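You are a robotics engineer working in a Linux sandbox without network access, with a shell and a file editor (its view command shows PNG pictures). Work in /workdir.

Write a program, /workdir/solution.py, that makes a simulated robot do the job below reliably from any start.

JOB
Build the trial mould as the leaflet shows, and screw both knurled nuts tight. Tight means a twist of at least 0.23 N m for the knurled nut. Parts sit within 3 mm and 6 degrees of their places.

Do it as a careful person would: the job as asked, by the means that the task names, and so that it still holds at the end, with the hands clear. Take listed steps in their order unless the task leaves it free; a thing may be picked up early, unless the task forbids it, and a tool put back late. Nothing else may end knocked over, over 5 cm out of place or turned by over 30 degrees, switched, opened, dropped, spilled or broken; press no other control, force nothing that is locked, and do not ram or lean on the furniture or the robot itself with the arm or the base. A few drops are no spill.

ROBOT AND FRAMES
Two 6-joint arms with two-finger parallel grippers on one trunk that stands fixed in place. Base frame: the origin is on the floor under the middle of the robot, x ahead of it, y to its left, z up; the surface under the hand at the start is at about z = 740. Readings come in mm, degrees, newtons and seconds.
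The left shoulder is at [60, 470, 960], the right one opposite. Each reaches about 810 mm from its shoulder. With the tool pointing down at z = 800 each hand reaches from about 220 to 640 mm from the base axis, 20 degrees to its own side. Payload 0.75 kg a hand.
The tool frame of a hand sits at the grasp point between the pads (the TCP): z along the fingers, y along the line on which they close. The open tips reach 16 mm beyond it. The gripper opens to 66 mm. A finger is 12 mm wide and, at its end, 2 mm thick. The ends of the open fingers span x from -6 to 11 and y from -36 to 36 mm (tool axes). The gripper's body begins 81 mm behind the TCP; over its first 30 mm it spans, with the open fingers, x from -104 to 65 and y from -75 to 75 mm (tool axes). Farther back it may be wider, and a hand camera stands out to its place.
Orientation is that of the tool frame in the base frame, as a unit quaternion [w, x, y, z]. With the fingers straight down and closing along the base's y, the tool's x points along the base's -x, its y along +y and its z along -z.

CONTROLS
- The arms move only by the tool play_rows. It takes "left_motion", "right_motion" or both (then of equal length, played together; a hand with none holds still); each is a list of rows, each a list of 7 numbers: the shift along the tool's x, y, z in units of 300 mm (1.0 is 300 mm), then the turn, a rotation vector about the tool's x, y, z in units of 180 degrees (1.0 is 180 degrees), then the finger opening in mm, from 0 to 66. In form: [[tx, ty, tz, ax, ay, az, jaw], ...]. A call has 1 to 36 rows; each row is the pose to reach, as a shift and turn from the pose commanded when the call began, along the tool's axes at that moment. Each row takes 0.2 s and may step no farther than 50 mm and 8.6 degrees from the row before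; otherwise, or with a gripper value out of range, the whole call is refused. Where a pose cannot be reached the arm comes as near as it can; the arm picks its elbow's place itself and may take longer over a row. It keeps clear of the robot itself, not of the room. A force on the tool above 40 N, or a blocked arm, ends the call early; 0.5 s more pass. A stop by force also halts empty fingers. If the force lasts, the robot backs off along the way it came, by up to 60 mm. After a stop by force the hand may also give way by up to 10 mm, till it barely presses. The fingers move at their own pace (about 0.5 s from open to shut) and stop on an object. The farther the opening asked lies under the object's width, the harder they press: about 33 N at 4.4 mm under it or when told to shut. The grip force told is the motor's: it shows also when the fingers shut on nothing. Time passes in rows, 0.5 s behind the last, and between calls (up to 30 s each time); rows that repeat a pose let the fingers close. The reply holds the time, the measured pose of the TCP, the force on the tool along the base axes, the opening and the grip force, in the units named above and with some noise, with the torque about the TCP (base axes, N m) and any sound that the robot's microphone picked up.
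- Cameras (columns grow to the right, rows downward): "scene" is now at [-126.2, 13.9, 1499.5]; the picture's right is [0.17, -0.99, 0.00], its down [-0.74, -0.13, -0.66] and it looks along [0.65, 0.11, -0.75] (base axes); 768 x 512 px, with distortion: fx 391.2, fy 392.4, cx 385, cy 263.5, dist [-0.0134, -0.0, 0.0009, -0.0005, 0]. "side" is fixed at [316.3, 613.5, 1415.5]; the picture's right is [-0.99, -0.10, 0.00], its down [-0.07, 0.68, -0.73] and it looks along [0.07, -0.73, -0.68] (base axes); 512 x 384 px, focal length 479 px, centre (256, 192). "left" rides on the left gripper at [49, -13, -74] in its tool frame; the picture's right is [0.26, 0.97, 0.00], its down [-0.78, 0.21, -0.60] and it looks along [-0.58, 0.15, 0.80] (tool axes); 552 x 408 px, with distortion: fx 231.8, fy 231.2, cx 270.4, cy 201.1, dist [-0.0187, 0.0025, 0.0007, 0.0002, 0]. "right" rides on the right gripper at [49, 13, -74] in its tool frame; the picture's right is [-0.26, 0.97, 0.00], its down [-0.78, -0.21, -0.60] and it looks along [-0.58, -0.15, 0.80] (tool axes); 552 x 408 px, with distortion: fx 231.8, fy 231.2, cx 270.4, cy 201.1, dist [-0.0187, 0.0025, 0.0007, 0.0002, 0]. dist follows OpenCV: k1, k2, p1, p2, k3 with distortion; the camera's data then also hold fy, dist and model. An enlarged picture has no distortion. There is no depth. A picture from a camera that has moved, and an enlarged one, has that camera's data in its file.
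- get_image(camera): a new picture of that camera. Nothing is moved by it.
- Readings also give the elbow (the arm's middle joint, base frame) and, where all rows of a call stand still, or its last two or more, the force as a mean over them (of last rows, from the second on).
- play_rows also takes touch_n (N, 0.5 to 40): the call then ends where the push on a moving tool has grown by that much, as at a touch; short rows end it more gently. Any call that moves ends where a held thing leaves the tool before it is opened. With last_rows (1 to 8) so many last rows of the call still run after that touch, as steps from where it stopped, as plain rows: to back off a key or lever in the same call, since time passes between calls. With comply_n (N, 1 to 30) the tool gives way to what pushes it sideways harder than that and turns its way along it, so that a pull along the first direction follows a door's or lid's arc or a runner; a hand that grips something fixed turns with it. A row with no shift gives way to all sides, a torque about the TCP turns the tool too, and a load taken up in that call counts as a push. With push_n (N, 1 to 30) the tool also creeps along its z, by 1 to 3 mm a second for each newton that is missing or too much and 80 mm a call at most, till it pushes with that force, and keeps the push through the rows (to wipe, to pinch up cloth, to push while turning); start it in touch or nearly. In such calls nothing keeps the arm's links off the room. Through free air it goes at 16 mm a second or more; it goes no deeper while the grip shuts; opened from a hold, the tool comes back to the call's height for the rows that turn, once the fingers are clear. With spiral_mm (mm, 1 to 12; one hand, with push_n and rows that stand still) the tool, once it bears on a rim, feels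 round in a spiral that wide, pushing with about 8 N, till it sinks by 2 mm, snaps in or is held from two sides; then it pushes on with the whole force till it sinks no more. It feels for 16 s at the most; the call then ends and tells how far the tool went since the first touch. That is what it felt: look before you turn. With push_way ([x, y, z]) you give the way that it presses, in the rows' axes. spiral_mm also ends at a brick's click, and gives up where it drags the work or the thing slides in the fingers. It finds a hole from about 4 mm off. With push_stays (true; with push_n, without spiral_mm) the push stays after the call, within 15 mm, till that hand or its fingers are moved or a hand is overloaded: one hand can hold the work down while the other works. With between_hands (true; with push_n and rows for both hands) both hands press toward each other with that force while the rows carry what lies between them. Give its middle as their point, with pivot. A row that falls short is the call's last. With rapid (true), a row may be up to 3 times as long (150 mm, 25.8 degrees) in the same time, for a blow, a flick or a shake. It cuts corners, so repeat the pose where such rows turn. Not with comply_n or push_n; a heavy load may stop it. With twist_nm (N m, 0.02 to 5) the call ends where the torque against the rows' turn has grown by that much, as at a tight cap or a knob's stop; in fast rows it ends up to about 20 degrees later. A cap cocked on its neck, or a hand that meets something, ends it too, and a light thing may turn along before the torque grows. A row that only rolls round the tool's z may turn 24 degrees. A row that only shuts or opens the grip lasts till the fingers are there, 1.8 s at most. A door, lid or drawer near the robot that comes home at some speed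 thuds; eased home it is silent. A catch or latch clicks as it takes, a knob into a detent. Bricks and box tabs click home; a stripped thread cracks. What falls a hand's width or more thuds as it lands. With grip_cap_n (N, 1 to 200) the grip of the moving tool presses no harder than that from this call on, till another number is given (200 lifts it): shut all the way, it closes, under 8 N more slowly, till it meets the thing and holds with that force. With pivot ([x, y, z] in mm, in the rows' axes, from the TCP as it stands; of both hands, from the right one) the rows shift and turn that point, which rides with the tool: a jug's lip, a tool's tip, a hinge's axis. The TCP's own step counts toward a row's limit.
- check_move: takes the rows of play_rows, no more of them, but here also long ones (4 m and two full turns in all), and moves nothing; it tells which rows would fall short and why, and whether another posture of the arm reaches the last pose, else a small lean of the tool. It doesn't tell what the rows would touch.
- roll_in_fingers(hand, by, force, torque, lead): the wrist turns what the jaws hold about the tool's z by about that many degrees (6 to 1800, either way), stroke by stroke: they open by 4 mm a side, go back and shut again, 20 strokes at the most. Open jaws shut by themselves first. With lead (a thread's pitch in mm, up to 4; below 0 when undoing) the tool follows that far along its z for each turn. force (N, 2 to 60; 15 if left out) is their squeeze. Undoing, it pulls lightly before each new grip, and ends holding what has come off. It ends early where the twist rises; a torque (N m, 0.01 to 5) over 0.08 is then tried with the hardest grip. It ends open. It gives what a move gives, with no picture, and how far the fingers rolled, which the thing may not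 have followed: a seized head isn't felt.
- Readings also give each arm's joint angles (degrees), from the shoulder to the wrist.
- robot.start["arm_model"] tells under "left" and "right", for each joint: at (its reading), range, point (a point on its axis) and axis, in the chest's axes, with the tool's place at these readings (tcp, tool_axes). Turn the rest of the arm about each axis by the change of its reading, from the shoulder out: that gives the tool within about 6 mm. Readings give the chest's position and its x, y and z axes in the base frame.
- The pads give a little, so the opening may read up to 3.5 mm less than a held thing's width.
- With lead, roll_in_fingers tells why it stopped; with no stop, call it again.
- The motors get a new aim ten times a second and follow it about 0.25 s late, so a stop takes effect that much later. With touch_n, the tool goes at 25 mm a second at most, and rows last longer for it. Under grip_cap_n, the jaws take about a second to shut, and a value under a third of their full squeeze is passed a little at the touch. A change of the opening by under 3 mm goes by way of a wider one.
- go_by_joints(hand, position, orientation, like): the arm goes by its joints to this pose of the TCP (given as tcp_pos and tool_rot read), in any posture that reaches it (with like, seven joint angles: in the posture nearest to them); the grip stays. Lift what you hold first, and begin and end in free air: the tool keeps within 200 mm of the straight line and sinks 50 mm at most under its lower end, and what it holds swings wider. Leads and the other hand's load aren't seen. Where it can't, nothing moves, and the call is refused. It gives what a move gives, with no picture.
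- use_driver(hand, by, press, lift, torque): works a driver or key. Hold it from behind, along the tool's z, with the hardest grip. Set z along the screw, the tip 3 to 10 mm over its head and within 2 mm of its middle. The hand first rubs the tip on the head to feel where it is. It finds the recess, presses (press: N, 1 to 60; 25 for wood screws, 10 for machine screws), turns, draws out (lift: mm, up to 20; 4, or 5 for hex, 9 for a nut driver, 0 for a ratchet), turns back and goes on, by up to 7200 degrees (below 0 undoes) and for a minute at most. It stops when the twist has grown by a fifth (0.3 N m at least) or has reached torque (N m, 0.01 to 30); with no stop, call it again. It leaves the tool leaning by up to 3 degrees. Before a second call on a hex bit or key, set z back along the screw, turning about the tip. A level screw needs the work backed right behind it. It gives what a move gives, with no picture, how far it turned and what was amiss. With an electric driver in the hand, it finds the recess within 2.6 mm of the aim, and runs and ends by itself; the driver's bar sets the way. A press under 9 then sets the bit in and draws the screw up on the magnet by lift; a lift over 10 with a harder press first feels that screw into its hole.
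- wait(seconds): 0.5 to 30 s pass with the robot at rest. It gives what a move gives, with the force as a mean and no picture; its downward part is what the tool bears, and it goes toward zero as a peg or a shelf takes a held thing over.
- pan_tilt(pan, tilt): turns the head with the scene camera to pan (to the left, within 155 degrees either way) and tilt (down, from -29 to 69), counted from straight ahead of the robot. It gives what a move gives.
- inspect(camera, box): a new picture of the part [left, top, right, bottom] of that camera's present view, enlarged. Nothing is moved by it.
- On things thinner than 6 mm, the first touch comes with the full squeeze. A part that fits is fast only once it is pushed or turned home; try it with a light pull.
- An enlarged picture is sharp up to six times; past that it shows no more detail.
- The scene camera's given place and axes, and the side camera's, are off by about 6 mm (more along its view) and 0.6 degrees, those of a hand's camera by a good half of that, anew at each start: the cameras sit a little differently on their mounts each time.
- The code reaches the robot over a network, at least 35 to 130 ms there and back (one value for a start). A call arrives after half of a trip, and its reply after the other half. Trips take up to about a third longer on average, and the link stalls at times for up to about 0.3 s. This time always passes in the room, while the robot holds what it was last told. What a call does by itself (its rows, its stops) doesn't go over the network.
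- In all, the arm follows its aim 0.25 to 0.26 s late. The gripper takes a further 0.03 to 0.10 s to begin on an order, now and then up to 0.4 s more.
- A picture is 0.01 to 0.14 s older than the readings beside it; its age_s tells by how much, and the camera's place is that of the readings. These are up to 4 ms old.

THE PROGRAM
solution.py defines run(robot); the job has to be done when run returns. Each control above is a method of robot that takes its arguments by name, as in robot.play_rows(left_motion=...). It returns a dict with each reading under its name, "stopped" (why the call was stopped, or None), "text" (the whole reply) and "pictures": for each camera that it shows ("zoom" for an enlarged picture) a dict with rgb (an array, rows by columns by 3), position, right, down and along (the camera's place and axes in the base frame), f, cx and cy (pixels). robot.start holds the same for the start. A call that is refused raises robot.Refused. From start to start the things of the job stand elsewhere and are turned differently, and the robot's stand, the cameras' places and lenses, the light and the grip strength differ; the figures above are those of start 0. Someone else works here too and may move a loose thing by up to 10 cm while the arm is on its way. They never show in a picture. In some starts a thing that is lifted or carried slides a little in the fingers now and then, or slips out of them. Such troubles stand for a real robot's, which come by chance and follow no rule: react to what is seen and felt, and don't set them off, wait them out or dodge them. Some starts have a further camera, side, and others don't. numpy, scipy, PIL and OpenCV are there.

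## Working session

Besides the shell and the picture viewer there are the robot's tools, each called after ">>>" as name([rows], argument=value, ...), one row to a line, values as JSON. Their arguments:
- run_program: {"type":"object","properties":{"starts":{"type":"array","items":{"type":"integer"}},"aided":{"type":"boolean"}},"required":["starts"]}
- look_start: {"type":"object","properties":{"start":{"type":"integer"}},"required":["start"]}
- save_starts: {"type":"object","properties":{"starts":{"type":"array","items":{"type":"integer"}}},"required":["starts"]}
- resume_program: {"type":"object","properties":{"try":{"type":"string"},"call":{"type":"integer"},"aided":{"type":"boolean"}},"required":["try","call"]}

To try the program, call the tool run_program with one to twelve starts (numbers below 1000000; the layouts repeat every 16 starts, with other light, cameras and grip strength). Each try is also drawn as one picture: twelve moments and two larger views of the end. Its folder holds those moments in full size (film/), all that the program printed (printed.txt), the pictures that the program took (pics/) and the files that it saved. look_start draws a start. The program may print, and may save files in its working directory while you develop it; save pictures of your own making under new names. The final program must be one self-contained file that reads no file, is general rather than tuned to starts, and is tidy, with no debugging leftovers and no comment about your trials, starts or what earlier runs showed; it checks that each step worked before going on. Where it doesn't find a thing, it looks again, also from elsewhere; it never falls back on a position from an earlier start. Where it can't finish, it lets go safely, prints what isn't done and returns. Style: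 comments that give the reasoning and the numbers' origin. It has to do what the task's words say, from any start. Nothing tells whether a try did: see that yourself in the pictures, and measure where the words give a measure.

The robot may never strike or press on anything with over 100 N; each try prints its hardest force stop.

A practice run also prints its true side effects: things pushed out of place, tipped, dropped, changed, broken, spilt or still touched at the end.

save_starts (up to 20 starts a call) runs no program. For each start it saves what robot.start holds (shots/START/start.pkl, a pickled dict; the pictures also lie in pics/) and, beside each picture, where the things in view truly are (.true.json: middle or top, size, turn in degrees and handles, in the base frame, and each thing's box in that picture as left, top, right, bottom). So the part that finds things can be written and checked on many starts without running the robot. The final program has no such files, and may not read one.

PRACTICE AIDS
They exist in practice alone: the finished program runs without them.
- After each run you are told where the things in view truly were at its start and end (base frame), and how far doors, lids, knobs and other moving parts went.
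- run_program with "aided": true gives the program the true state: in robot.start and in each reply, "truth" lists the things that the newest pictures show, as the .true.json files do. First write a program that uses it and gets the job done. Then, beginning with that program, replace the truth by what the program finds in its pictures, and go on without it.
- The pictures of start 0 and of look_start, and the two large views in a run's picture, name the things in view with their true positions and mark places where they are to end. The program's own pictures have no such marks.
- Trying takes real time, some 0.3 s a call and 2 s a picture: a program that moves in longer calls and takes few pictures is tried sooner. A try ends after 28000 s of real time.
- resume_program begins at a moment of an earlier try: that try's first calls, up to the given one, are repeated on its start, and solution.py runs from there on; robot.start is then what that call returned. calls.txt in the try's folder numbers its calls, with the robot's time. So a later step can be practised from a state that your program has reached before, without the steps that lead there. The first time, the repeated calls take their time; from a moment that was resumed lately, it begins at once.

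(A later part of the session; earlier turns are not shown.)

```bash
cd /workdir; cat src/55_bench.py src/60_plan.py
```

```text
# --------------------------------------------------------------------------
# A map of the bench, a cell to the millimetre
# --------------------------------------------------------------------------

MAP_CORNER, MAP_SIZE = np.array([100, -700]), np.array([800, 1400])


def cells(P):
    """The map's rows and columns under points."""
    index = np.clip(np.rint(np.asarray(P)[..., :2] - MAP_CORNER), 0, MAP_SIZE - 1).astype(int)
    return index[..., 0], index[..., 1]


def paint(image, corners, value=1):
    """Fills what lies under the hull of these corners."""
    outline = cv2.convexHull(np.column_stack(cells(corners)[::-1]).astype(np.int32))
    return cv2.fillConvexPoly(image, outline, value)


def footprint(bodies, grow=0):
    mask = np.zeros(MAP_SIZE, np.uint8)
    for body in bodies:
        paint(mask, apply(body.pose, body.shape.corners))
    return grown(mask, grow)


def grown(mask, mm):
    return room_in(mask == 0) <= mm


def room_in(mask):
    """For each cell, how far the nearest one outside the mask is."""
    return cv2.distanceTransform(mask.astype(np.uint8), cv2.DIST_L2, 5)


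class Relief:
    """The heights of all that stands on the table. Nothing overhangs in it, so
    a pose that is clear can be reached from straight above."""

    CLEARANCES = (8, 5, 3, 1.5)

    def __init__(self, foreign, bodies):
        heights = np.zeros(MAP_SIZE, np.uint8)
        solids = [apply(b.pose, corners) for b in bodies for corners in b.shape.solids]
        for corners in sorted(solids, key=lambda c: c[:, 2].max()):
            paint(heights, corners, int(np.clip(corners[:, 2].max() - TABLE + 0.5, 1, 255)))
        self.grown = {0: np.maximum(heights, foreign)}

    def depth(self, points, mm):
        """By how much the points would have to rise to clear all by mm."""
        if mm not in self.grown:
            self.grown[mm] = cv2.dilate(self.grown[0], disc(mm + 0.5))
        heights = self.grown[mm][cells(points)].astype(float)
        return (TABLE + heights + mm * (heights > 0) - points[..., 2]).max()

    def clearance(self, points):
        return next((mm for mm in self.CLEARANCES if self.depth(points, mm) <= 0), 0)


class Bench:
    """The parts, the free table, and the heights of what doesn't belong to the job."""

    def __init__(self):
        self.parts = []
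        self.mould = []                 # the base and what has been fitted to it
        self.stuck = []                 # loose parts that plans have to go round, for now
        self.finished = None            # the room that the mould will take in the end
        self.work_area = np.zeros(MAP_SIZE, bool)
        self.free = None                # where parts may be set down, once it is charted
        self.foreign = np.zeros(MAP_SIZE, np.uint8)
        self.decoys = {}                # by kind, other things of its colour

    def of_kind(self, kind):
        return [part for part in self.parts if part.kind == kind]

    @property
    def loose(self):
        return [part for part in self.parts if part not in self.mould and part.kind != "block"]

    @property
    def fixed(self):
        return [part for part in self.parts if part not in self.loose]

    @property
    def lacking(self):
        """The kind of each part whose place isn't known."""
        return [kind for kind in KINDS for _ in range(KINDS[kind].count - len(self.of_kind(kind)))]

    @property
    def step(self):
        """The leaflet's next step, or None."""
        return STEPS[len(self.mould) - 1] if len(self.mould) <= len(STEPS) else None

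    @property
    def step_lacks(self):
        """Whether the base, or the part for the next step, has yet to be found."""
        kinds = [part.kind for part in self.loose]
        return not self.mould or self.step is not None and self.step.kind not in kinds

    def seat(self, step):
        holder = self.of_kind(step.on)[0]
        yaw = yaw_of(holder.pose if KINDS[step.on].period else self.mould[0].pose)
        return upright(*apply(holder.pose, step.seat), yaw)

    def move(self, part, pose, doubt):
        """Notes a new pose of a part; the base takes the whole mould along."""
        change = pose @ inv(part.pose)
        for member in self.mould if part in self.mould else [part]:
            member.pose = change @ member.pose
        part.doubt = doubt

    def vacant(self, kind, point):
        """Whether no other thing was seen there that could pass for such a part.
        That is known only if all of its kind had been found for the chart."""
        return kind not in self.decoys or not self.foreign[cells(point)] and all(
            norm(spot - point) > 12 for spot in self.decoys[kind])

    def relief(self, without=()):
        return Relief(self.foreign, [part for part in self.parts if part not in without])

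    def chart(self, view):
        """Works out the free table from an overview whose parts are known."""
        x, y = np.indices(MAP_SIZE) + MAP_CORNER[:, None, None]
        uv = view.project(np.dstack([x, y, np.full(x.shape, TABLE)])).astype(np.float32)

        def on_map(mask):
            return cv2.remap(mask.astype(np.uint8), uv, None, cv2.INTER_NEAREST)

        # The edges of a part's shadow, and its reflection, reach 10 pixels out.
        table = on_map(view.bare | silhouette(view, self.parts, 10))
        # What is broad and has table in front of it stands up, like the leaflet;
        # what is broad and hasn't lies beyond the table's edge.
        broad = cv2.morphologyEx(1 - table, cv2.MORPH_OPEN, disc(22))
        tall = broad * (np.cumsum(table, 0) > 60)
        # The pillars hide strips of the leaflet, and cut off the table between them.
        for operation, width in zip((cv2.MORPH_OPEN, cv2.MORPH_CLOSE, cv2.MORPH_OPEN),
                                    (15, 61, 85)):
            tall = cv2.morphologyEx(tall, operation, np.ones((1, width), np.uint8))
        table |= on_map(view.plain & silhouette(view, self.of_kind("base"), 45))
        # Specks and the edges of shadows are thinner than the hoses, which lie flat.
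        other = cv2.morphologyEx(1 - table, cv2.MORPH_OPEN, disc(3))
        # Parts stand on the table, so it surely lies between them.
        self.work_area |= grown(paint(np.zeros(MAP_SIZE, np.uint8), np.vstack(
            [apply(part.pose, part.shape.corners) for part in self.parts])), 30)
        self.free = self.work_area & (other == 0) & (tall == 0)
        # The leaflet, behind the middle of the parts, leans back by 30 degrees;
        # the boxes beside it are 90 mm high and have another leaflet behind them.
        depth = np.cumsum(tall, 0, int)
        _, labels = cv2.connectedComponents((tall * (depth < 60)).astype(np.uint8))
        behind = labels[:, int(np.nonzero(self.work_area)[1].mean())].max()
        leaflet = (labels == behind).any(0) & (behind > 0)
        height = np.where(leaflet, 15 + 1.75 * depth, np.maximum(91, 1.75 * (depth - 60)))
        if leaflet.any():
            # Its top is nearer to the camera, but it is no wider than its foot.
            foot = tall.argmax(0)
            height[:, leaflet & (foot > np.median(foot[leaflet]) + 25)] = 0
        # A hose is 8 mm thick, and its ends twice that.
        flat = np.uint8(other > broad)
        flat = 8 * (flat + cv2.morphologyEx(flat, cv2.MORPH_OPEN, disc(7)))
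        self.foreign = np.uint8(np.where(tall, np.minimum(height, 255), flat))
        # The hoses' brass ends, for one, look much like a guide bush that lies.
        self.decoys = {kind: [spot for spot in view.spots(kind, view.likeness(kind), self.parts)
                              if not self.work_area[cells(spot)]]
                       for kind in KINDS if kind not in self.lacking}
        # The robot keeps its hands this far from its own stand.
        self.foreign[:205 - MAP_CORNER[0]] = 130


# --------------------------------------------------------------------------
# Planning grips, places on the table, and the base's way into reach
# --------------------------------------------------------------------------

# How a part may be held: the lines along which the fingers may close, its width
# there, and the fingertips' height over its underside. The first of each kind keeps
# the fingers clear of the mould when the part is home. ENDS is for one that lies.
# A rough grip may come out narrower by its slack, and may be set so many mm aside.
Grip = collections.namedtuple("Grip", "lines width height slack aside", defaults=[0, 0])
LONG, ACROSS, ENDS = (np.array([axis, -axis]) for axis in np.eye(3))
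ROUND = circle(0, 0, 1, 0, 36)
GRIPS = {
    "ejector": [Grip(ACROSS, 50, 3), Grip(LONG, 47, 45)],
    "spring": [Grip(ROUND, 14.2, 10), Grip(ENDS, 19, 5.5)],
    "riser": [Grip(ACROSS, 56, 19), Grip(LONG, 26, 19), Grip(ENDS, 32, 12)],
    "core": [Grip(ACROSS, 56, 3)],
    "insert": [Grip(ACROSS, 30, 13), Grip(LONG, 26, 10), Grip(ENDS, 19.5, 6)],
    "cavity": [Grip(ACROSS, 56, 3)],
    "bush": [Grip(ROUND, 24, 17.5), Grip(ENDS, 26, 9)],
    "sprue": [Grip(ROUND, 24, 18.5), Grip(ENDS, 30, 11)],
    "ring": [Grip(ROUND, 50, 2)],
    "nut": [Grip(ROUND, 27.6, 8), Grip(ENDS, 16.6, 4.3)],
}
PLAY = 10                   # mm that the fingers open wider than the part
TILTS = (0, 12, -12, 24, -24, 35, -35, 44, -44)     # beyond these the palm meets the table
UPRIGHT_REACH = 548         # from the shoulder, with the tool upright over the pillars

# A way to do something, with the loose parts that have to go first. Costs are
# counted so that setting a small part aside is 2.
Hold = collections.namedtuple("Hold", "tool grip in_way cost")
Shift = collections.namedtuple("Shift", "arm hold pose in_way cost")
Tow = collections.namedtuple("Tow", "arm hitch poses in_way cost")


def rough_grips(part):
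    """For a part that lies askew to every grip in reach: about its middle, from
    any side. It turns till it is flat between the pads, or wedges as it is."""
    width = 2 * norm((apply(part.pose, part.shape.corners) - part.middle)[:, :2]).max()
    return [Grip(ROUND @ part.pose[:3, :3], width, part.shape.middle[2] - 4, width / 2, aside)
            for aside in (0, 4, -4) if width + PLAY <= 66]


def bother(parts):
    """The cost of setting parts aside. There is little room for large ones, and
    none is to be moved to and fro for ever."""
    return sum(max(2, part.shape.radius / 14) * max(1, part.set_aside) ** 2 for part in parts)


def marks(parts, mm):
    """A map with one bit for each part, set within mm of it."""
    return sum((footprint([part], mm).astype(np.int32) << k for k, part in enumerate(parts)),
               np.zeros(MAP_SIZE, np.int32))


def marked(parts, bits):
    return [part for k, part in enumerate(parts) if bits >> k & 1]


def strain(arm, T):
    """The cost of a nearly straight arm, a tilted tool and a rolled wrist."""
    return (max(0, stretch(arm.shoulder, T) - 545) / 25 + ((180 - lean_of(T)) / 30) ** 1.5
            + (inverse(arm.shoulder, T)[5] / 200) ** 2)


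class Planner:
    """Finds ways to grip and move one part. Pinned parts have to stay, and
    the bodies given as mould stand in for the mould as it is now. In a cramped
    spot, all tilts are tried, higher grips too, and the palm may come closer."""

    def __init__(self, bench, part, pinned=(), mould=None, cramped=False):
        self.bench, self.part, self.cramped = bench, part, cramped
        self.movable = [p for p in bench.loose if p not in (part, *pinned, *bench.stuck)]
        self.staying = [p for p in bench.parts if p is not part and p not in self.movable]
        if mould is not None:
            self.staying = [p for p in self.staying if p not in bench.mould] + mould
        self.relief = Relief(bench.foreign, self.staying)

    def hindrance(self, arm, T, points):
        """What it costs to have the gripper at T, and the loose parts in its way.
        From 5 mm of clearance on, the arm's scatter matters little."""
        if not (arm.reaches(T) and arm.reaches(raised(T, 40))):
            return np.inf, []
        points = apply(T, points)
        cost = {8: 0, 5: 0.3, 3: 1.2, 1.5: 3, 0: np.inf}[self.relief.clearance(points)]
        if self.cramped and (depth := self.relief.depth(points, 1.5)) <= 4:
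            cost = min(cost, 4 + max(depth, 0))
        low = points[points[:, 2] < TABLE + 70]
        gaps = {p: p.distance(low) for p in self.movable if norm(p.middle - T[:3, 3]) < 250}
        cost += sum(max(0, 8 - mm) / 6 for mm in gaps.values())
        return cost + strain(arm, T), [p for p, mm in gaps.items() if mm < 3.5]

    def hold(self, arm, grips, tilt=0, pose=None):
        """The best way for an arm to grip the part at this tilt, or None."""
        best, pose = Hold(None, None, [], np.inf), self.part.pose if pose is None else pose
        for rank, grip in enumerate(grips):
            points, tips = gripper_skin(grip.width + PLAY), apply(pose, (0, 0, grip.height))
            if lean_of(pose) > 30:
                # Tilted pads reach 6 mm below their middle, which is to lie on the part.
                tips = apply(pose, (0, 0, min(grip.height + 4, self.part.shape.high[2] - 5)))
                tips[2] = max(tips[2] - 6, TABLE + 2.5)
            for x, y, z in grip.lines @ pose[:3, :3].T:
                if abs(z) > 0.1:
                    continue
                T = tool_at(tips + grip.aside * np.array([y, -x, 0]),
                            np.degrees(np.arctan2(-x, y)), tilt)
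                cost, in_way = self.hindrance(arm, T, points)
                # A quarter turn that is left to make outweighs an awkward move.
                cost += (bother(in_way) + 0.4 * rank + 5 * bool(grip.slack)
                         + lean_of(self.rest_for(pose, T, grip)) / 10)
                if cost < best.cost:
                    best = Hold(T, grip, in_way, cost)
        return best if best.grip else None

    def rest_for(self, pose, T, grip):
        """The attitude nearest to upright in which the part can be set down after
        a grip at T. Tilting the tool from one limit to the other is a quarter turn."""
        back = -pose[:3, :3].T @ T[:3, 2]
        steep = np.cos(np.radians(91 - max(TILTS)))
        if back[2] > steep and not grip.slack:
            return np.eye(4)
        # Held roughly, by its ends, or too steeply while upside down, it stays as it lies.
        if grip.slack or norm(back[:2]) < steep or abs(T[:3, 1] @ pose[:3, 2]) > 0.9:
            return resting(self.part.shape, pose[:3, :3])
        return resting(self.part.shape, rot(np.pi / 2 * unit(np.cross(back, (0, 0, 1)))))

    def places(self, keep_out, wish):
        """Places on the table as rows of cost, x, y, yaw and the marks of the
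        parts in the way. Room around counts, and so does the wish for x and y."""
        shape, period = self.part.shape, KINDS[self.part.kind].period
        allowed = self.bench.free & ~footprint(self.staying) & ~keep_out
        least, room = room_in(allowed), room_in(allowed & ~footprint(self.movable))
        others = marks(self.movable, 9)
        xy = np.argwhere(least[::10, ::10] > shape.high[:2].min() + 6) * 10 + MAP_CORNER
        under = shape.points[::24] * (1, 1, 0)
        found = []
        for yaw in np.arange(0, max(period, 1), 15):
            at = cells(xy[:, None] + (np.vstack([under, under / 3]) @ turn(2, yaw).T)[:, :2])
            met = np.bitwise_or.reduce(others[at], 1)
            cost = ((28 - np.minimum(room[at].min(1), 28)) / 10 + wish(xy)
                    + norm(xy - self.part.place[:2]) / 400
                    + sum(bother([p]) * (met >> k & 1) for k, p in enumerate(self.movable)))
            found.append(np.c_[cost, xy, np.full(len(xy), yaw), met][least[at].min(1) > 6])
        return np.vstack(found)

    def shift(self, arms, keep_out, far_cost):
        """The best way to set the part down elsewhere, or None. It keeps its tilt
        to the fingers, so the hold has to suit both places. The first arm is to
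        take it up later; a place beyond that one's reach costs far_cost."""
        def beyond(xy):
            first, second = (arm.distance(xy) > UPRIGHT_REACH + 10 for arm in arms)
            return first * (far_cost + 2 * second)

        @functools.lru_cache(None)
        def next_grip(x, y, yaw):
            near = [arm for arm in arms if arm.distance((x, y)) <= UPRIGHT_REACH + 10]
            if not near:
                return 0
            hold = later.hold(near[0], GRIPS[self.part.kind][:1], 0, upright(x, y, TABLE, yaw))
            return min(hold.cost, 20) / 2 if hold and hold.cost < 2.5 + bother(hold.in_way) else 15

        def next_turn(pose):
            holds = (later.hold(arm, GRIPS[self.part.kind], s * max(TILTS), pose)
                     for arm in arms for s in BOTH)
            return min([20] + [hold.cost for hold in holds if hold])

        later = Planner(self.bench, self.part, mould=[self.bench.finished])
        best = Shift(None, None, None, [], np.inf)
        period = KINDS[self.part.kind].period
        turns = np.arange(0, 360, period or 30)
        places = self.places(keep_out, beyond)
        costs, x, y, yaw, met = np.repeat(places, len(turns), 0).T
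        yaw = yaw + np.tile(turns, len(places))
        # With the camera underneath, the palm meets the table only at 53 degrees.
        tilts, grips = TILTS + (50, -50) * int(self.part.fallen), GRIPS[self.part.kind]
        if self.cramped:
            tilts = range(-52, 53, 2)
            grips = grips + [grip._replace(height=grip.height + 3.5) for grip in grips]
            grips += rough_grips(self.part)
        for tilt, arm in itertools.product(tilts, arms):
            hold = self.hold(arm, grips, tilt)
            if hold is None:
                continue
            rest = self.rest_for(self.part.pose, hold.tool, hold.grip)
            tool = rest @ inv(self.part.pose) @ hold.tool
            points = gripper_skin(hold.grip.width + PLAY)
            wrist = apply(tool, (0, 0, -HAND))
            reach = np.hypot(arm.distance(riding(np.c_[x, y, np.radians(yaw)], [wrist])[:, 0]),
                             TABLE + wrist[2] - arm.shoulder[2])
            bound = (costs + hold.cost + np.maximum(0, reach - 545) / 25
                     + (abs(tilt) / 30) ** 1.5 + lean_of(rest) / 36)
            order = np.argsort(bound)
            order = order[reach[order] < arm.STRETCH]
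            # The most promising places may all lie in one awkward corner.
            for i in np.r_[order[:120], order[120::(len(order) // 200) | 1]]:
                if bound[i] > best.cost - 0.1:
                    break
                pose = upright(x[i], y[i], TABLE, yaw[i])
                cost, near = self.hindrance(arm, pose @ tool, points)
                in_way = hold.in_way + marked(self.movable, int(met[i]))
                near = [p for p in near if p not in in_way]
                cost += costs[i] + hold.cost + bother(near)
                if cost < best.cost and lean_of(rest) > 30:
                    cost += next_turn(pose @ rest)
                elif cost < best.cost:
                    cost += next_grip(x[i], y[i], yaw[i] % period if period else 0)
                if cost < best.cost:
                    best = Shift(arm, hold, pose @ rest, in_way + near, cost)
        return best if best.arm else None

    def tow(self, arm, points, reach):
        """The cheapest way, of two straight stretches, to pull a plate by the near
        one of its pillars, holes or pockets till these points of it are in reach."""
        part, step, steps, margin = self.part, 8, np.arange(40), 12
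        hitch = min((s * (EJECTOR_PIN if part.kind == "core" else PILLAR) for s in BOTH),
                    key=lambda x: arm.distance(apply(part.pose, (x, 0, 0))))
        first, length, second = np.array(list(itertools.product(
            range(-90, 91, 15), range(0, 20, 3), range(-135, 136, 15)))).T[..., None]
        heading = np.radians(yaw_of(part.pose) + 180 * (hitch < 0)
                             + np.where(steps < length, first, second))
        states = trailer(part, hitch, step * np.dstack([np.cos(heading), np.sin(heading)]))
        there = arm.distance(riding(states, points)).max(-1) <= reach
        last = there.argmax(1)
        # Pushed rather than pulled, a plate would swing round unforeseeably.
        pushed = np.cos(heading - states[..., 2]) * np.sign(hitch) < -0.1
        pushed &= steps <= last[:, None]
        # Where the plate stands now there is room, however close its neighbours are.
        elsewhere = ~footprint([part], 5)
        staying = [p for p in self.staying if not {p, part} <= set(self.bench.mould)]
        barred = grown(~self.bench.free | footprint(staying), margin) & elsewhere
        others = marks(self.movable, margin + 3) * elsewhere
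        outline = part.shape.points[part.shape.points[:, 2] == 0][::20]
        best = Tow(None, hitch, [], [], np.inf)
        for i in np.flatnonzero(there.any(1) & ~pushed.any(1)):
            way = states[i, :last[i] + 1]
            at = cells(riding(way, outline))
            in_way = marked(self.movable, np.bitwise_or.reduce(others[at], None))
            cost = (bother(in_way) + len(way) * step / 50
                    + abs(np.degrees(way[-1, 2]) - yaw_of(part.pose)) / 30)
            if cost < best.cost and not barred[at].any():
                best = Tow(arm, hitch, [upright(x, y, TABLE, np.degrees(yaw)) for x, y, yaw in way],
                           in_way, cost)
        return best if best.arm else None


def trailer(part, hitch, moves):
    """Where a plate goes when its point at x = hitch is moved by these steps
    (ways x steps x 2): its x, y and yaw in radians after each. Friction spread
    evenly under it resists a turn as if it acted at 0.53 of the half diagonal."""
    c = 0.53 * norm(part.shape.high[:2])
    at = apply(part.pose, (hitch, 0, 0))[:2] + np.cumsum(moves, 1)
    yaw, yaws = np.full(len(moves), np.radians(yaw_of(part.pose))), []
    for dx, dy in moves.transpose(1, 2, 0):
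        yaw = yaw + hitch * (np.cos(yaw) * dy - np.sin(yaw) * dx) / (hitch ** 2 + c ** 2)
        yaws.append(yaw)
    yaws = np.array(yaws).T
    return np.dstack([at - hitch * np.dstack([np.cos(yaws), np.sin(yaws)]), yaws])


def riding(states, points):
    """Points (x, y) of a plate at each of its states (x, y, yaw)."""
    c, s = np.cos(states[..., 2:]), np.sin(states[..., 2:])
    x, y = np.asarray(points, float)[:, :2].T
    return np.stack([states[..., :1] + c * x - s * y, states[..., 1:2] + s * x + c * y], -1)
```

```bash
cd /workdir; cat src/65_eyes.py src/80_job.py
```

```text
# --------------------------------------------------------------------------
# Looking
# --------------------------------------------------------------------------

class Eyes:
    """Keeps the map of the bench and the arms' calibrations up to date."""

    FOUND, SURE = 0.4, 0.6  # true parts have merits of 0.45 to 0.9, other things up to 0.55
    GONE = 0.2              # bare table agrees with a part's edges by some 0.1
    SEEN = 0.35             # and the hands' cameras show over half of their edges
    SEATED = 10             # the evidence that an empty seat's many edges give at most

    def __init__(self, robot):
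        self.robot, self.bench = robot, Bench()
        self.arms = [Arm(robot, hand) for hand in ("left", "right")]
        self.head = None    # the head's camera, once it looks at the bench
        self.mirages = []   # parts that a hand's camera didn't find at their places
        self.begun = False

    def enlarged(self, points):
        """The head's picture of the region around these points."""
        uv = self.head.project(points)
        middle, size = (uv.min(0) + uv.max(0)) / 2, np.ptp(uv, axis=0)
        half = max(size[0] / 3, size[1] / 2) * np.array([1.5, 1])
        box = [int(v) for v in np.r_[middle - half, middle + half]]
        return self.robot.inspect(camera="scene", box=box)["pictures"]["zoom"]

    def overview(self):
        """Two enlargements cover all that the arms reach on the bench."""
        halves = [self.enlarged([(x, s * y, z) for x, z in ((230, 740), (720, 790), (660, 860))
                                 for y in (-45, 470)]) for s in BOTH]
        return Overview(joined(*halves), self.head.pose)

    def forget(self, part):
        self.bench.parts.remove(part)
        self.mirages.append(part)

    def find_lacking(self, view, least):
        """Adds the lacking parts that an overview shows with at least this merit.
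        Till the work has begun, none can have fallen."""
        bench = self.bench
        for kind in bench.lacking:
            rests = rests_of(kind) if self.begun else [np.eye(4)]
            merit, part = view.find(kind, bench.parts, rests, bench.vacant)
            if merit and any(m.kind == kind and norm(m.middle - part.middle) < 4
                             for m in self.mirages):
                merit, part = view.find(kind, bench.parts + [part], rests, bench.vacant)
            if merit > least:
                part.doubt, part.strayed = 2.0, self.begun and kind in FALLS
                bench.parts.append(part)
        bench.mould = bench.mould or bench.of_kind("base")

    def first_overview(self):
        """Finds the parts as they stand at the start, and returns the view."""
        self.robot.pan_tilt(pan=0, tilt=50)
        picture = self.robot.get_image(camera="scene")["pictures"]["scene"]
        self.head = Lens(picture, told_pose(picture))
        view, parts = self.overview(), self.bench.parts
        self.find_lacking(view, self.FOUND)
        if not parts:
            raise Trouble("no part is to be seen")
        # The parts' sizes and heights show how the camera really stands.
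        camera = Free([view], view.eye, np.array([6, 6, 8, 0.5, 0.5, 0.5]))
        for _ in range(2):
            frees = [camera] + [p.sliding(15) for p in parts]
            fine_fit([(view, p) for p in parts], frees, parts, 1)
        for part in parts:
            part.doubt = 1.0
        self.head.pose = view.pose
        return view

    def refit(self, view, group, doubts):
        """Slides parts, as one, to where an overview shows them, searching within
        each of these doubts in turn. Returns how well they agree with it."""
        for doubt in doubts:
            slide = group[0].sliding(doubt)
            slide.members = group
            coarse_fit([Trace(view, p, self.bench.parts) for p in group], slide, 1,
                       1500 if doubt < 10 else 6000)
        fine_fit([(view, p) for p in group], [slide], self.bench.parts, 1)
        group[0].doubt = 1.0
        return agreement([view], group, self.bench.parts)

    def check_parts(self, view):
        """Forgets the parts that an overview shows to be gone."""
        bench = self.bench
        for part in bench.mould[:1] + [p for p in bench.parts if p not in bench.mould]:
            group = bench.mould if part in bench.mould else [part]
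            share, count = self.refit(view, group, [max(part.doubt, 1.5)])
            if share < self.SEEN and len(group) > 1:
                # A half-built mould looks like no part, so it is sought as a whole.
                self.refit(view, group, (50, 10, 2))
            elif share < self.SEEN and count > 0.5 * len(Trace(view, part, [])):
                # One that is mostly hidden is left to the hands' cameras.
                bench.parts.remove(part)
        bench.mould = [part for part in bench.mould if part in bench.parts]

    def evidence(self, view, bodies, others):
        """An edge speaks for bodies being where they are if it agrees by over SEEN."""
        share, count = agreement([view], bodies, others)
        return (share - self.SEEN) * count

    def height_on_pins(self, view, others):
        """The next part as it is seen on or over its seat, and by how much the
        mould shows better with it than without."""
        step, mould, best = self.bench.step, self.bench.mould, (-np.inf, None)
        seat, without = self.bench.seat(step), self.evidence(view, mould, others)
        for height in np.arange(0, step.entry + 4, 4):
            part = Part(step.kind, raised(seat, height))
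            free = Free([part], part.middle, np.array([0.7, 0.7, 2.5, 1, 1, 1]))
            fine_fit([(view, part)], [free], others, 1.5)
            # Sunk into its seat, it would only borrow the edges of a pocket.
            if part.place[2] > seat[2, 3] - 3:
                gain = self.evidence(view, mould + [part], others + [part]) - without
                best = max(best, (gain, part), key=lambda b: b[0])
        return best

    def lies_otherwise(self, part, view, others):
        """Tries a part's other attitudes on a close view, and takes a clearly better one."""
        others = [body for body in others if body is not part]

        def evidence(rival):
            return self.evidence(view, [rival], others)

        rivals = [rival for rest in rests_of(part.kind)
                  for rival in best_near(view, part.kind, part.middle, rest, others)]
        best = max(rivals, key=evidence, default=part)
        alike = best.pose[:3, 2] @ part.pose[:3, 2]
        if (1, 180) not in FALLS[part.kind]:
            alike = abs(alike)          # it is the same either way up
        if alike > 0.99 or evidence(best) < max(10, 1.1 * evidence(part)):
            return False
        part.pose = best.pose
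        return True

    def fit_mount(self, arm, picture):
        """How a hand's camera really sits on it, from the fingers' edges."""
        view = View(picture, arm.mount)
        fingers = [Body(OUTLINES[s], upright(0, s * arm.width / 2, 0)) for s in BOTH]
        camera = Free([view], view.eye, np.array([3.5, 3.5, 3.5, 0.3, 0.3, 0.3]))
        coarse_fit([Trace(view, finger, []) for finger in fingers], camera, 1, 1000)
        fine_fit([(view, finger) for finger in fingers], [camera], [])
        arm.mount, arm.mount_fitted = view.pose, True

    def fit_held(self, arm, view, tool, fingers):
        """Where the held part sits in the fingers. They centre it and square it
        to their pads, but it can slide and turn between them."""
        part, best = arm.held, -1
        # A slide is the exception, so it has to show better by 0.06.
        for slide, handicap in ((1.5, 0), (5, 0.06)):
            part.pose = tool @ arm.grip
            free = Free([part], apply(tool, (PAD_X, 0, TIP - 4)),
                        np.array([slide, 0.3, slide, 0.5, 1.7 * slide, 0.5]), tool[:3, :3])
            coarse_fit([Trace(view, part, fingers)], free, 1, 1000)
            fine_fit([(view, part)], [free], fingers, 0.8)
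            share = agreement([view], [part], fingers)[0] - handicap
            if share > best:
                best, pose = share, part.pose
        part.pose, arm.grip = pose, inv(tool) @ pose

    def look(self, arm):
        """Finds the hand's true pose, and the parts', from a picture of its
        camera. Returns how well each part in view agrees with the picture."""
        picture = self.robot.get_image(camera=arm.hand)["pictures"][arm.hand]
        if not arm.mount_fitted:
            self.fit_mount(arm, picture)
        offset, spread = arm.calibration.offset(arm.read)
        tool = nudged(arm.read, offset, arm.read[:3, 3])
        view = View(picture, tool @ arm.mount)
        riding = gripper(tool, arm.width)[:2]
        if arm.held:
            self.fit_held(arm, view, tool, riding)
            riding.append(arm.held)
        parts = [p for p in self.bench.parts if p is not arm.held]
        everything, mould = parts + riding, self.bench.mould
        traces = {p: t for p in parts for t in [Trace(view, p, everything)] if len(t) >= 12}

        hand = Free([view] + riding, tool[:3, 3], spread)
        groups = [[p] for p in traces if p not in mould] + [mould] * any(p in traces for p in mould)
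        coarse_fit([traces[p] for group in groups if group[0].doubt < 2.5
                    for p in group if p in traces], hand, 1, 1500)
        slides, shown = [], {}
        for group in groups:
            slide = group[0].sliding()
            slide.members = group
            if group[0].doubt >= 1.5:
                coarse_fit([traces[p] for p in group if p in traces], slide, 1, 1000)
            slides.append(slide)
        # Fitted parts have a little play on their pins.
        plays = [p.sliding() for p in mould[1:] if p in traces]
        left = fine_fit([(view, p) for p in traces], [hand] + slides + plays, everything)
        for k, slide in enumerate(slides + plays, 1):
            part = slide.members[0]
            share = np.sqrt(np.diag(left)[6 * k:6 * k + 2].max())
            part.doubt = max(0.4, part.doubt * share)
        for part in traces:
            shown[part] = agreement([view], [part], everything)
        arm.calibration.add(arm.read, view.pose @ inv(arm.mount),
                            hand.basis @ left[:6, :6] @ hand.basis.T)
        arm.picture, arm.view, arm.in_view = picture, view, everything
        return shown


# --------------------------------------------------------------------------
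# The job
# --------------------------------------------------------------------------

class Job(Hands):
    """Decides what goes where, and in which order.

    The base stands where neither arm can hold its tool upright, which fitting
    and screwing need. So one arm, the builder, first pulls the base towards
    itself, and parts beyond its reach are brought to it as they are needed.
    """

    builder = reach = None      # the arm, and how near to it the far pillar is to come
    fitting = False             # whether a part is on its way to the mould

    def set_aside(self, part, keep_out, far_cost=1.5, pinned=()):
        """Sets a part down outside keep_out, or else moves one thing that
        hinders that. far_cost is for a place beyond the builder's reach."""
        keep_out = keep_out | footprint(self.bench.mould, 10)
        planner = Planner(self.bench, part, pinned)
        arms = sorted(self.arms, key=lambda arm: arm is not self.builder)
        shift = (planner.shift(arms, keep_out, far_cost)
                 or Planner(self.bench, part, pinned, cramped=True).shift(arms, keep_out, far_cost))
        if shift is None and part.kind in ("core", "cavity"):
            # Too far to be gripped: pulled till a tilt of 24 degrees will do.
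            arm = min(self.arms, key=lambda arm: arm.distance(part.place))
            tow = planner.tow(arm, [(0, 0)], min(UPRIGHT_REACH + 35, arm.distance(part.place) - 20))
            if tow:
                return self.tow_or_make_way(part, tow, pinned)
        if shift is None or shift.in_way and len(pinned) > 3:
            if part in self.bench.stuck:
                if part.strayed:
                    self.forget(part)
                raise Trouble(f"there is no way to move the {part.name}")
            return self.bench.stuck.append(part)
        if shift.in_way:
            keep_out = keep_out | footprint([part, Body(part.shape, shift.pose)], 16)
            return self.set_aside(shift.in_way[0], keep_out, pinned=(*pinned, part))
        part.set_aside += bool(pinned)
        return self.carry(part, shift)

    def tow_or_make_way(self, part, tow, pinned=()):
        if not tow.in_way:
            return self.tow(part, tow)
        way = footprint([Body(part.shape, pose) for pose in [part.pose] + tow.poses], 12)
        return self.set_aside(max(tow.in_way, key=lambda p: p.shape.radius), way,
                              pinned=(*pinned, part))

    def can_grip(self, part, mould):
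        planner = Planner(self.bench, part, mould=mould)
        holds = (planner.hold(arm, GRIPS[part.kind], tilt) for tilt in TILTS for arm in self.arms)
        return any(hold and hold.cost < 4 + bother(hold.in_way) for hold in holds)

    def base_tow(self, arm, reach):
        """A way to pull the base, with the parts that the mould would then shut
        in counted as in the way. Those that can't be had at all cost much."""
        tow = Planner(self.bench, self.bench.mould[0]).tow(arm, PILLARS, reach)
        if tow is None:
            return None
        finished = Body(FINISHED, tow.poses[-1])
        shut_in = [p for p in self.bench.loose
                   if norm(p.place - finished.place) < 220 and p not in tow.in_way
                   and not self.can_grip(p, [finished]) and self.can_grip(p, [])]
        early = [p for p in shut_in if self.can_grip(p, self.bench.mould)]
        beyond = sum(arm.distance(p.place) > UPRIGHT_REACH for p in self.bench.loose)
        return tow._replace(in_way=tow.in_way + early, cost=tow.cost + beyond + bother(early)
                            + 30 * (len(shut_in) - len(early)))

    def base_in_reach(self):
        """Whether the builder reaches both pillars; if not, takes a step to that end."""
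        base = self.bench.mould[0]
        pillars = apply(base.pose, PILLARS)
        if self.builder and self.builder.distance(pillars).max() < self.reach + 14:
            self.bench.finished = Body(FINISHED, base.pose)
            return True
        ways = [(self.builder, self.reach)] if self.builder else itertools.product(
            self.arms, UPRIGHT_REACH - np.array([6, 30, 55]))
        tows = [(tow, reach) for arm, reach in ways for tow in [self.base_tow(arm, reach)] if tow]
        if not tows:
            raise Trouble("there is no way to pull the base within reach")
        tow, self.reach = min(tows, key=lambda pair: pair[0].cost)
        self.builder, self.bench.finished = tow.arm, Body(FINISHED, tow.poses[-1])
        self.tow_or_make_way(base, tow)
        return False

    def fitting_hold(self, part):
        """The builder's hold for fitting a part; if it has none, takes a step to that end."""
        hold = Planner(self.bench, part).hold(self.builder, GRIPS[part.kind][:1])
        if part.fallen or hold is None or hold.cost - bother(hold.in_way) > 2.9:
            self.set_aside(part, footprint([]), far_cost=12)
        elif hold.in_way:
            self.set_aside(hold.in_way[0], footprint([part], 20), pinned=(part,))
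        else:
            return hold
        return None

    def advance(self):
        """Makes one move towards the leaflet's next step."""
        if self.bench.step_lacks:
            raise Trouble(f"not to be found: {', '.join(self.bench.lacking)}")
        if not self.base_in_reach():
            return
        arm, step = self.builder, self.bench.step
        part = min((p for p in self.bench.loose if p.kind == step.kind),
                   key=lambda p: (p.on_table, p in self.bench.stuck, arm.distance(p.place)))
        if part.kind == "nut" and norm(part.place - self.bench.seat(step)[:3, 3]) < 10:
            # It may have taken its thread, so it mustn't be lifted.
            self.fitting = True
            self.look_at_seat()
            self.leave_seated(arm, part)
        elif hold := self.fitting_hold(part):
            self.pick(arm, part, hold)
            self.fitting = True
            self.fit(arm, step)
        self.fitting = False

    def look_at_seat(self, yaw=0):
        seat = self.bench.seat(self.bench.step)
        self.builder.jaw = 38.0
        self.inspect_from(self.builder, tool_at(np.r_[seat[:2, 3], TABLE + PILLAR_TOP + 18],
                                                wrap(yaw_of(seat), 180) + yaw, 0))

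    def clear_hands(self):
        """Puts back what a hand still holds, lets go, and parks both arms."""
        for arm in self.arms:
            if arm.held and arm.squeezes and arm.width > arm.jaw + 4:
                self.set_down(arm, arm.taken_from)
            elif arm.held:
                self.bench.parts.remove(arm.held)
            arm.take_load(0)
            if arm.held or arm.squeezes:
                self.let_go(arm)
        for arm in sorted(self.arms, key=lambda arm: -arm.read[0, 3]):
            self.park(arm)

    def search(self, kinds):
        """Looks for lacking parts of these kinds with the hands' cameras. From this
        height they show a pixel to the millimetre, and these stations cover the
        bench between them."""
        stations = (300, 90, -50), (400, 170, 0), (280, 170, 0), (480, 200, 0)
        for (x, y, yaw), arm in itertools.product(stations, self.arms):
            if set(kinds) & set(self.bench.lacking):
                arm.jaw = 66.0
                self.inspect_from(arm, tool_at(np.array([x, y * arm.side, TABLE + 150]),
                                               yaw * arm.side, 0))
                view = Overview(arm.picture, arm.view.pose, gripper(arm.tool, 66)[:2])
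                self.find_lacking(view, self.SURE)

    def begin(self):
        for arm in self.arms:
            arm.follow(np.linspace(arm.q, inverse(arm.shoulder, arm.parking), 8)[1:])
            arm.resync()
        view = self.first_overview()
        self.bench.chart(view)
        if self.bench.lacking:
            self.search(KINDS)
            self.bench.chart(view)
        self.begun = True

    def survey(self):
        """Finds out anew where everything is, with the head and then from above."""
        bench = self.bench
        self.clear_hands()
        view = self.overview()
        self.check_parts(view)
        self.find_lacking(view, self.SURE)
        for yaw in (0, 40, -40):
            if self.fitting and bench.step and bench.step.kind in bench.lacking:
                self.look_at_seat(yaw)
                self.fitting = not self.check_seat(self.builder, self.SEATED)
        self.find_lacking(view, self.FOUND)
        if bench.step_lacks:
            self.search([bench.step.kind if bench.mould else "base"])
        if bench.step_lacks:
            self.mirages.clear()

    def build(self):
        """Goes on till the leaflet is through, or one of its steps has failed five
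        times. A build takes some 35 moves; three times as many mean going round."""
        troubles, surveyed = collections.Counter(), []
        for _ in range(100):
            try:
                if not self.begun:
                    self.begin()
                if surveyed != self.bench.lacking or self.bench.step_lacks:
                    self.survey()
                    surveyed = self.bench.lacking
                if self.bench.step is None:
                    return
                self.advance()
            except Trouble as trouble:
                print(f"Looking again: {trouble}.")
                troubles[self.bench.step] += 1
                surveyed = None
                if troubles[self.bench.step] == 5:
                    return

    def finish(self):
        for _ in range(3):
            try:
                self.clear_hands()
                break
            except Trouble as trouble:
                print(f"While clearing the hands: {trouble}.")
        left = [KINDS[step.kind].name for step in STEPS[max(0, len(self.bench.mould) - 1):]]
        print(f"Not fitted: {', '.join(left)}." if left else "The mould is built, its nuts tight.")


def run(robot):
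    job = Job(robot)
    try:
        job.build()
    except Exception as error:      # whatever it was, the hands still have to let go safely
        print(f"Stopped by {error!r}.")
    job.finish()
```

```bash
cd /workdir; cat src/70_hands.py
```

```text
# --------------------------------------------------------------------------
# Handling the parts
# --------------------------------------------------------------------------

class Hands(Eyes):
    """Picks parts up, sets them down, pulls plates and fits parts."""

    def __init__(self, robot):
        super().__init__(robot)
        self.tight = []     # the steps whose nuts have been felt to be tight

    def park(self, arm):
        if norm(arm.read[:3, 3] - arm.parking[:3, 3]) > 60:
            self.travel(arm, arm.parking)

    def travel(self, arm, goal):
        """Across by the joints, 12 mm past and 20 mm over what is in the way. A part
        is carried no higher than that, so that it doesn't get far if it slips."""
        if goal is not arm.parking:
            self.park(next(other for other in self.arms if other is not arm))
        relief, points, start = self.bench.relief([arm.held]), arm.skin()[::2], arm.tool
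        heights = np.array([start[2, 3], goal[2, 3]])
        # An empty hand goes over all loose parts, as they may have been moved.
        levels = heights.min() if arm.held else np.maximum(heights, TABLE + TALLEST + TIP + 12)
        a, b = map(raised, (start, goal), levels - heights)
        ends = [inverse(arm.shoulder, T) for T in (a, b)]
        n = int(max(norm(gap(a, b)[:3]) / 12, np.abs(ends[1] - ends[0]).max() / 6)) + 2
        way = [forward(arm.shoulder, q) for q in np.linspace(*ends, n)]
        rises = np.array([max(0, relief.depth(apply(T, points), 12) + 8) for T in way])
        rises[[0, -1]] = np.maximum(rises[[0, -1]], heights - levels)
        # The arm cuts corners, so each rise has a ramp that ends three steps early.
        apart = np.abs(np.arange(n) - np.arange(n)[:, None])
        way = list(map(raised, way, (rises - 18 * np.maximum(apart - 3, 0)).max(1)))
        path = arm.line(start, way[0], 20)
        if not arm.in_step:
            arm.follow(path)
            arm.resync()
            path = []
        across = [arm.joints(T) for T in way[:0:-2 if arm.held else -3]][::-1]
        arm.follow(path + across + arm.line(way[-1], goal, 20))

    def inspect_from(self, arm, T):
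        """Goes to a pose and looks. Parts that should show and don't are forgotten."""
        if not arm.calibration.samples:
            # Before its first look a hand may be 15 mm and 6 degrees off.
            first = tool_at(np.array([400, 130 * arm.side, TABLE + 160]), -45 * arm.side, 0)
            self.travel(arm, first)
            self.look(arm)
        self.travel(arm, T)
        shown = self.look(arm)
        for part, (share, count) in shown.items():
            if share < self.GONE and count >= 40 and part in self.bench.loose:
                self.forget(part)
        return shown

    def hover_over(self, arm, part, T):
        """Goes to where the camera sees a part well, over the pose T, and looks."""
        rise = max(25, self.bench.relief().depth(apply(T, arm.skin()), 8) + 5,
                   part.top + 12 + TIP - T[2, 3])
        known = len(self.bench.parts)
        share, _ = self.inspect_from(arm, raised(T, rise)).get(part, (0, 0))
        if part.strayed and self.lies_otherwise(part, arm.view, arm.in_view):
            if part not in self.bench.parts:
                self.bench.parts.append(part)
            raise Trouble(f"the {part.name} lies another way than it seemed to")
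        if share < self.SEEN and part in self.bench.loose:
            self.forget(part)
        if share < self.SEEN or len(self.bench.parts) < known:
            raise Trouble(f"not where it was: {', '.join(self.bench.lacking) or part.name}")

    def grip(self, arm, part, hold):
        """Looks at a part, comes down on it and shuts the fingers."""
        in_part = inv(part.pose) @ hold.tool
        arm.jaw = min(66.0, hold.grip.width + PLAY)
        self.hover_over(arm, part, hold.tool)
        T = part.pose @ in_part
        above = raised(T, np.clip(part.top + TIP + 4 - T[2, 3], 8, 25))
        arm.settle(above, 1.5)
        arm.descend(T, 4)
        if abs(arm.tool[2, 3] - T[2, 3]) > 1.2:
            arm.descend(T, 4)
        if arm.tool[2, 3] - T[2, 3] > 3:
            raise Trouble(f"the fingers didn't get down beside the {part.name}")
        tool = arm.tool
        arm.shut_on(part.name, hold.grip.width, hold.grip.slack)
        return tool

    def pick(self, arm, part, hold):
        planned = inv(hold.tool) @ part.pose
        tool = self.grip(arm, part, hold)
        arm.held, arm.grip = part, planned
        if part.on_table:
            arm.taken_from = part.pose
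        arm.grip[[0, 2], 3] = (inv(tool) @ part.pose)[[0, 2], 3]
        arm.take_load(WEIGHTS[part.kind])
        arm.move(raised(arm.tool, 25), 6, learn=0.8)

    def let_go(self, arm):
        arm.set_jaw(arm.width + PLAY)
        arm.held = None

    def set_down(self, arm, pose):
        """Puts the held part on the table."""
        part = arm.held
        self.travel(arm, raised(pose, 20) @ inv(arm.grip))
        # It may have slid in the fingers on the way.
        self.look(arm)
        arm.move(raised(pose, 12) @ inv(arm.grip), 4)
        arm.descend(raised(pose, 4) @ inv(arm.grip), 4)
        arm.take_load(0)
        arm.descend(raised(pose, -1.5) @ inv(arm.grip), 2.5, learn=0)
        miss = gap(pose, arm.tool @ arm.grip)
        self.let_go(arm)
        part.pose, part.doubt = nudged(pose, miss * (1, 1, 0, 0, 0, 1), pose[:3, 3]), 2.0
        arm.move(raised(arm.tool, 30), 8, learn=0)

    def carry(self, part, shift):
        shift.arm.taken_from = shift.pose
        self.pick(shift.arm, part, shift.hold)
        self.set_down(shift.arm, shift.pose)
        if shift.hold.grip.slack:
            # It may have turned in the fingers, so it is to be found anew.
            self.bench.parts.remove(part)

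    def towing_hold(self, part, tow):
        """The tool's pose, in a plate's frame, for pulling it."""
        arm, relief, base = tow.arm, self.bench.relief([part]), part.kind == "base"
        own, points = Relief(self.bench.foreign * 0, [part]), gripper_skin(30 if base else 1)
        hitch, best = apply(part.pose, (tow.hitch, 0, 0)), (np.inf, None)
        way = unit(apply(tow.poses[-1], (tow.hitch, 0, 0)) - hitch)
        # The shut fingers go 7 mm into a hole before they wedge.
        heights = (26, 40, 55) if base else (part.shape.high[2] - 7,)
        for height, tilt, yaw in itertools.product(heights, TILTS, range(0, 360, 10)):
            # A pillar creeps along the pads, so it is best pulled square to them,
            # and held 8 mm farther from the tips than other things.
            T = tool_at(hitch + (0, 0, height), yaw, tilt) @ upright(0, 0, 8 * base)
            poses = [pose @ inv(part.pose) @ T for pose in [part.pose] + tow.poses[::-3]]
            cost = strain(arm, T) + base * (height / 25 + 2 * (1 - abs(way @ T[:3, 1])))
            if (cost < best[0] and all(map(arm.reaches, poses + [raised(T, 90)]))
                    and not (base and own.depth(apply(T, points), 3) > 0)
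                    and all(relief.depth(apply(P, points), 8) <= 0 for P in poses)):
                best = cost, inv(part.pose) @ T
        if best[1] is None:
            raise Trouble(f"there is no way to take hold of the {part.name}")
        return best[1]

    def tow(self, part, tow):
        """Pulls a plate along, with a look and a fresh hold every 80 mm."""
        arm, in_part = tow.arm, self.towing_hold(part, tow)
        pull = self.pull_by_pillar if part.kind == "base" else self.pull_by_hole
        arm.jaw = 30.0
        self.hover_over(arm, part, part.pose @ in_part)
        arm.settle(raised(part.pose @ in_part, 20), 2)
        for poses in np.array_split(tow.poses, (len(tow.poses) + 9) // 10):
            pull(arm, part, in_part, list(poses[1::2]) + [poses[-1]] * 2)
            self.look(arm)
        arm.move(raised(arm.tool, 100 if part.kind == "base" else 30), 12, learn=0)
        part.doubt = max(part.doubt, 2)
        self.look(arm)

    def drag(self, arm, part, in_part, T, learn):
        """Moves the tool, and notes where the plate has followed it to."""
        arm.move(T, 5, learn)
        end = arm.tool @ inv(in_part)
        self.bench.move(part, upright(end[0, 3], end[1, 3], TABLE, yaw_of(end)), 10)

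    def pull_by_pillar(self, arm, part, in_part, poses):
        arm.move(part.pose @ in_part, 6)
        arm.shut_on("pillar", 9.8)
        # The drag of some 13 N holds the soft arm back, and is learnt as sag.
        arm.take_load(1)
        for pose in poses:
            self.drag(arm, part, in_part, pose @ in_part, 0.8)
        arm.take_load(0)
        arm.relax()
        arm.set_jaw(30)

    def pull_by_hole(self, arm, part, in_part, poses):
        """With the shut fingers in the hole, aimed 5 mm too low to keep them there."""
        arm.jaw = 1.0
        arm.settle(raised(part.pose @ in_part, 12), 1.5)
        arm.descend(raised(part.pose @ in_part, -3), 3, learn=0)
        if arm.tool[2, 3] - (part.pose @ in_part)[2, 3] > 4.5:
            raise Trouble(f"the fingers didn't get into the {part.name}'s hole")
        for pose in poses[:-1]:
            self.drag(arm, part, in_part, raised(pose @ in_part, -5), 0)
        arm.relax()
        arm.move(raised(arm.tool, 30), 5, learn=0)

    def sink(self, arm, seat, short):
        """Lowers the held part onto its pins, till it is so many mm short of its
        seat; with none, till it is felt to rest there.

        The arm yields about 0.7 N a millimetre, so steps of 9 mm press no harder
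        than 7 N. A part that stalls on a chamfer is stirred in. One on a flat rim
        doesn't slide, so it is set down anew, ever farther from the middle.
        """
        def left():
            return (arm.tool @ arm.grip)[2, 3] - seat[2, 3] - short

        misses, rim = 0, np.inf
        while True:
            before = left()
            step = min(9, before + (4 if short == 0 else 0))
            arm.descend(raised(arm.tool, -step), 2.5, learn=0)
            if before - left() < 0.5 * step and left() > 1.8:
                misses, rim = (misses + 1, rim) if left() > rim - 2.5 else (0, left())
                if misses > 24:
                    raise Trouble(f"the {arm.held.name} stuck {left():.1f} mm short")
                if misses % 6 == 1:
                    # Perhaps it has only slid in the fingers, and is home.
                    self.look(arm)
                    rim = left()
                if misses and left() > 1.8:
                    # A sunflower's pattern covers a disc evenly at any count.
                    x, y, _ = turn(2, 137.5 * misses) @ (0.45 * np.sqrt(misses - 1), 0, 0)
                    spot = seat @ upright(x, y, rim + short, 0.4 * np.sin(misses))
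                    arm.peck(spot @ inv(arm.grip), 4, 5)
                if left() > max(rim - 2.5, 1.8):
                    arm.stir(5, 4)
            elif left() <= 1.8:
                return

    def screw(self, arm, step):
        """Turns the nut that rests on its thread down and tight, stroke by stroke.

        It has 7.6 mm to go at 1.25 mm a turn, which makes eight strokes. A light
        grip walks off the knurl, so each stroke has the full squeeze.
        """
        width, idle, twists = GRIPS["nut"][0].width, [], []
        for stroke in range(14):
            # The tips keep 4 mm over the ring; the nut draws them down bit by bit.
            T = frame(turn(2, yaw_of(arm.tool) + 180) @ DOWN,
                      self.bench.seat(step)[:3, 3] + (0, 0, TIP + 4))
            if stroke == 0 or norm(gap(arm.tool, T)[:3]) > 2:
                arm.settle(T, 1.0)
            arm.roll(-150 - arm.q[5])
            # At first it sits far up the fingers, which stand 2 mm wider there.
            arm.shut_on("knurled nut", width, 2)
            if arm.roll(290, twist_nm=0.15):
                idle.append(arm.twist)
                arm.relax()
            else:
                twists.append(self.tighten(arm, np.median(idle or [0.15])))
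            # Opened under load, as easing the wrist first might turn the nut back.
            arm.set_jaw(width + PLAY)
            # A weak grip slips on the knurl at 0.28 N m; three grips get the most out of it.
            if max(twists, default=0) > (TIGHT if len(twists) < 3 else JUST_TIGHT):
                self.tight.append(step)
                return
        raise Trouble("a knurled nut turns without getting tight")

    def tighten(self, arm, idle):
        """Turns on in small steps till the nut is TIGHT, and returns the highest
        twist, less the idle one that is the joint's friction. It rises by only
        0.008 N m a degree and a reading scatters by 0.04, so four are averaged."""
        twists, most = [0, 0, 0], 0
        while arm.q[5] < 165 and len(twists) < 50 and most <= TIGHT:
            arm.roll(1.5)
            twists.append(arm.twist - idle)
            most = max(most, np.mean(twists[-4:]))
        return most

    def fit(self, arm, step):
        """Brings the held part over its seat, threads it on and lets it go there."""
        part, bench = arm.held, self.bench

        def tool_for(height, flip):
            return bench.seat(step) @ upright(0, 0, height, flip) @ inv(arm.grip)

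        # A round part is held with the fingers across the mould, like the others.
        if not KINDS[part.kind].period:
            arm.grip = arm.grip @ upright(0, 0, 0, yaw_of(inv(arm.grip) @ frame(DOWN)))
        flip = min((0, 180), key=lambda flip: abs(inverse(arm.shoulder, tool_for(0, flip))[5]))
        top = TABLE + PILLAR_TOP - bench.seat(step)[2, 3]
        over = tool_for(top + 14, flip)
        if part.shape.radius > 60:
            # A plate hides the mould from the camera, so that is looked at from the side.
            self.inspect_from(arm, min((over @ upright(0, s * 62, 0) for s in BOTH),
                                       key=lambda T: stretch(arm.shoulder, T)))
            arm.move(over)
            self.look(arm)
        else:
            self.inspect_from(arm, over)
        if top > step.entry + 10:
            arm.settle(tool_for(max(step.entry, top - 30) + 6, flip), 1.5)
            self.look(arm)
        for _ in range(3):
            arm.settle(tool_for(step.entry + 4, flip), 0.7)
            self.look(arm)
            if norm(gap(arm.tool, tool_for(0, flip))[:2]) < 0.9:
                break
        home = tool_for(0, flip)
        # Where the hand can't follow it all the way, the part is let go at least
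        # 8 mm down its pins, and slides home by itself.
        short = bench.relief([part]).depth(apply(home, gripper_skin(arm.width + PLAY)), 1.5)
        short = min(short + 1.5, step.entry - 8) if short > 2 else 0
        self.sink(arm, home @ arm.grip, 8 if part.kind == "nut" else short)
        arm.take_load(0)
        arm.relax()
        self.let_go(arm)
        self.leave_seated(arm, part)

    def leave_seated(self, arm, part):
        """Screws a nut down, lifts the open hand off, and sees that the part is home.
        Till then its place counts as unknown, so any trouble leads to a new look."""
        self.bench.parts.remove(part)
        self.bench.stuck.clear()
        self.bench.mould[0].doubt = 1.0
        if part.kind == "nut":
            self.screw(arm, self.bench.step)
        arm.move(raised(arm.tool, 35), 8, learn=0)
        if not self.check_seat(arm, 0):
            raise Trouble(f"the {part.name} isn't seen on its seat")

    def check_seat(self, arm, least):
        """Looks whether the leaflet's next part is home, and notes it if it is
        there or on its way there."""
        bench = self.bench
        self.look(arm)
        evidence, part = self.height_on_pins(arm.view, arm.in_view)
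        if evidence < least:
            return False
        bench.parts.append(part)
        seat = bench.seat(bench.step)
        # A round part's height shows less well, but it can only stall 14 mm short or more.
        if (part.place[2] - seat[2, 3] > (3 if KINDS[part.kind].period else 7)
                or part.kind == "nut" and bench.step not in self.tight):
            return False
        part.pose, part.doubt = seat, 0.7
        bench.mould.append(part)
        return True
```

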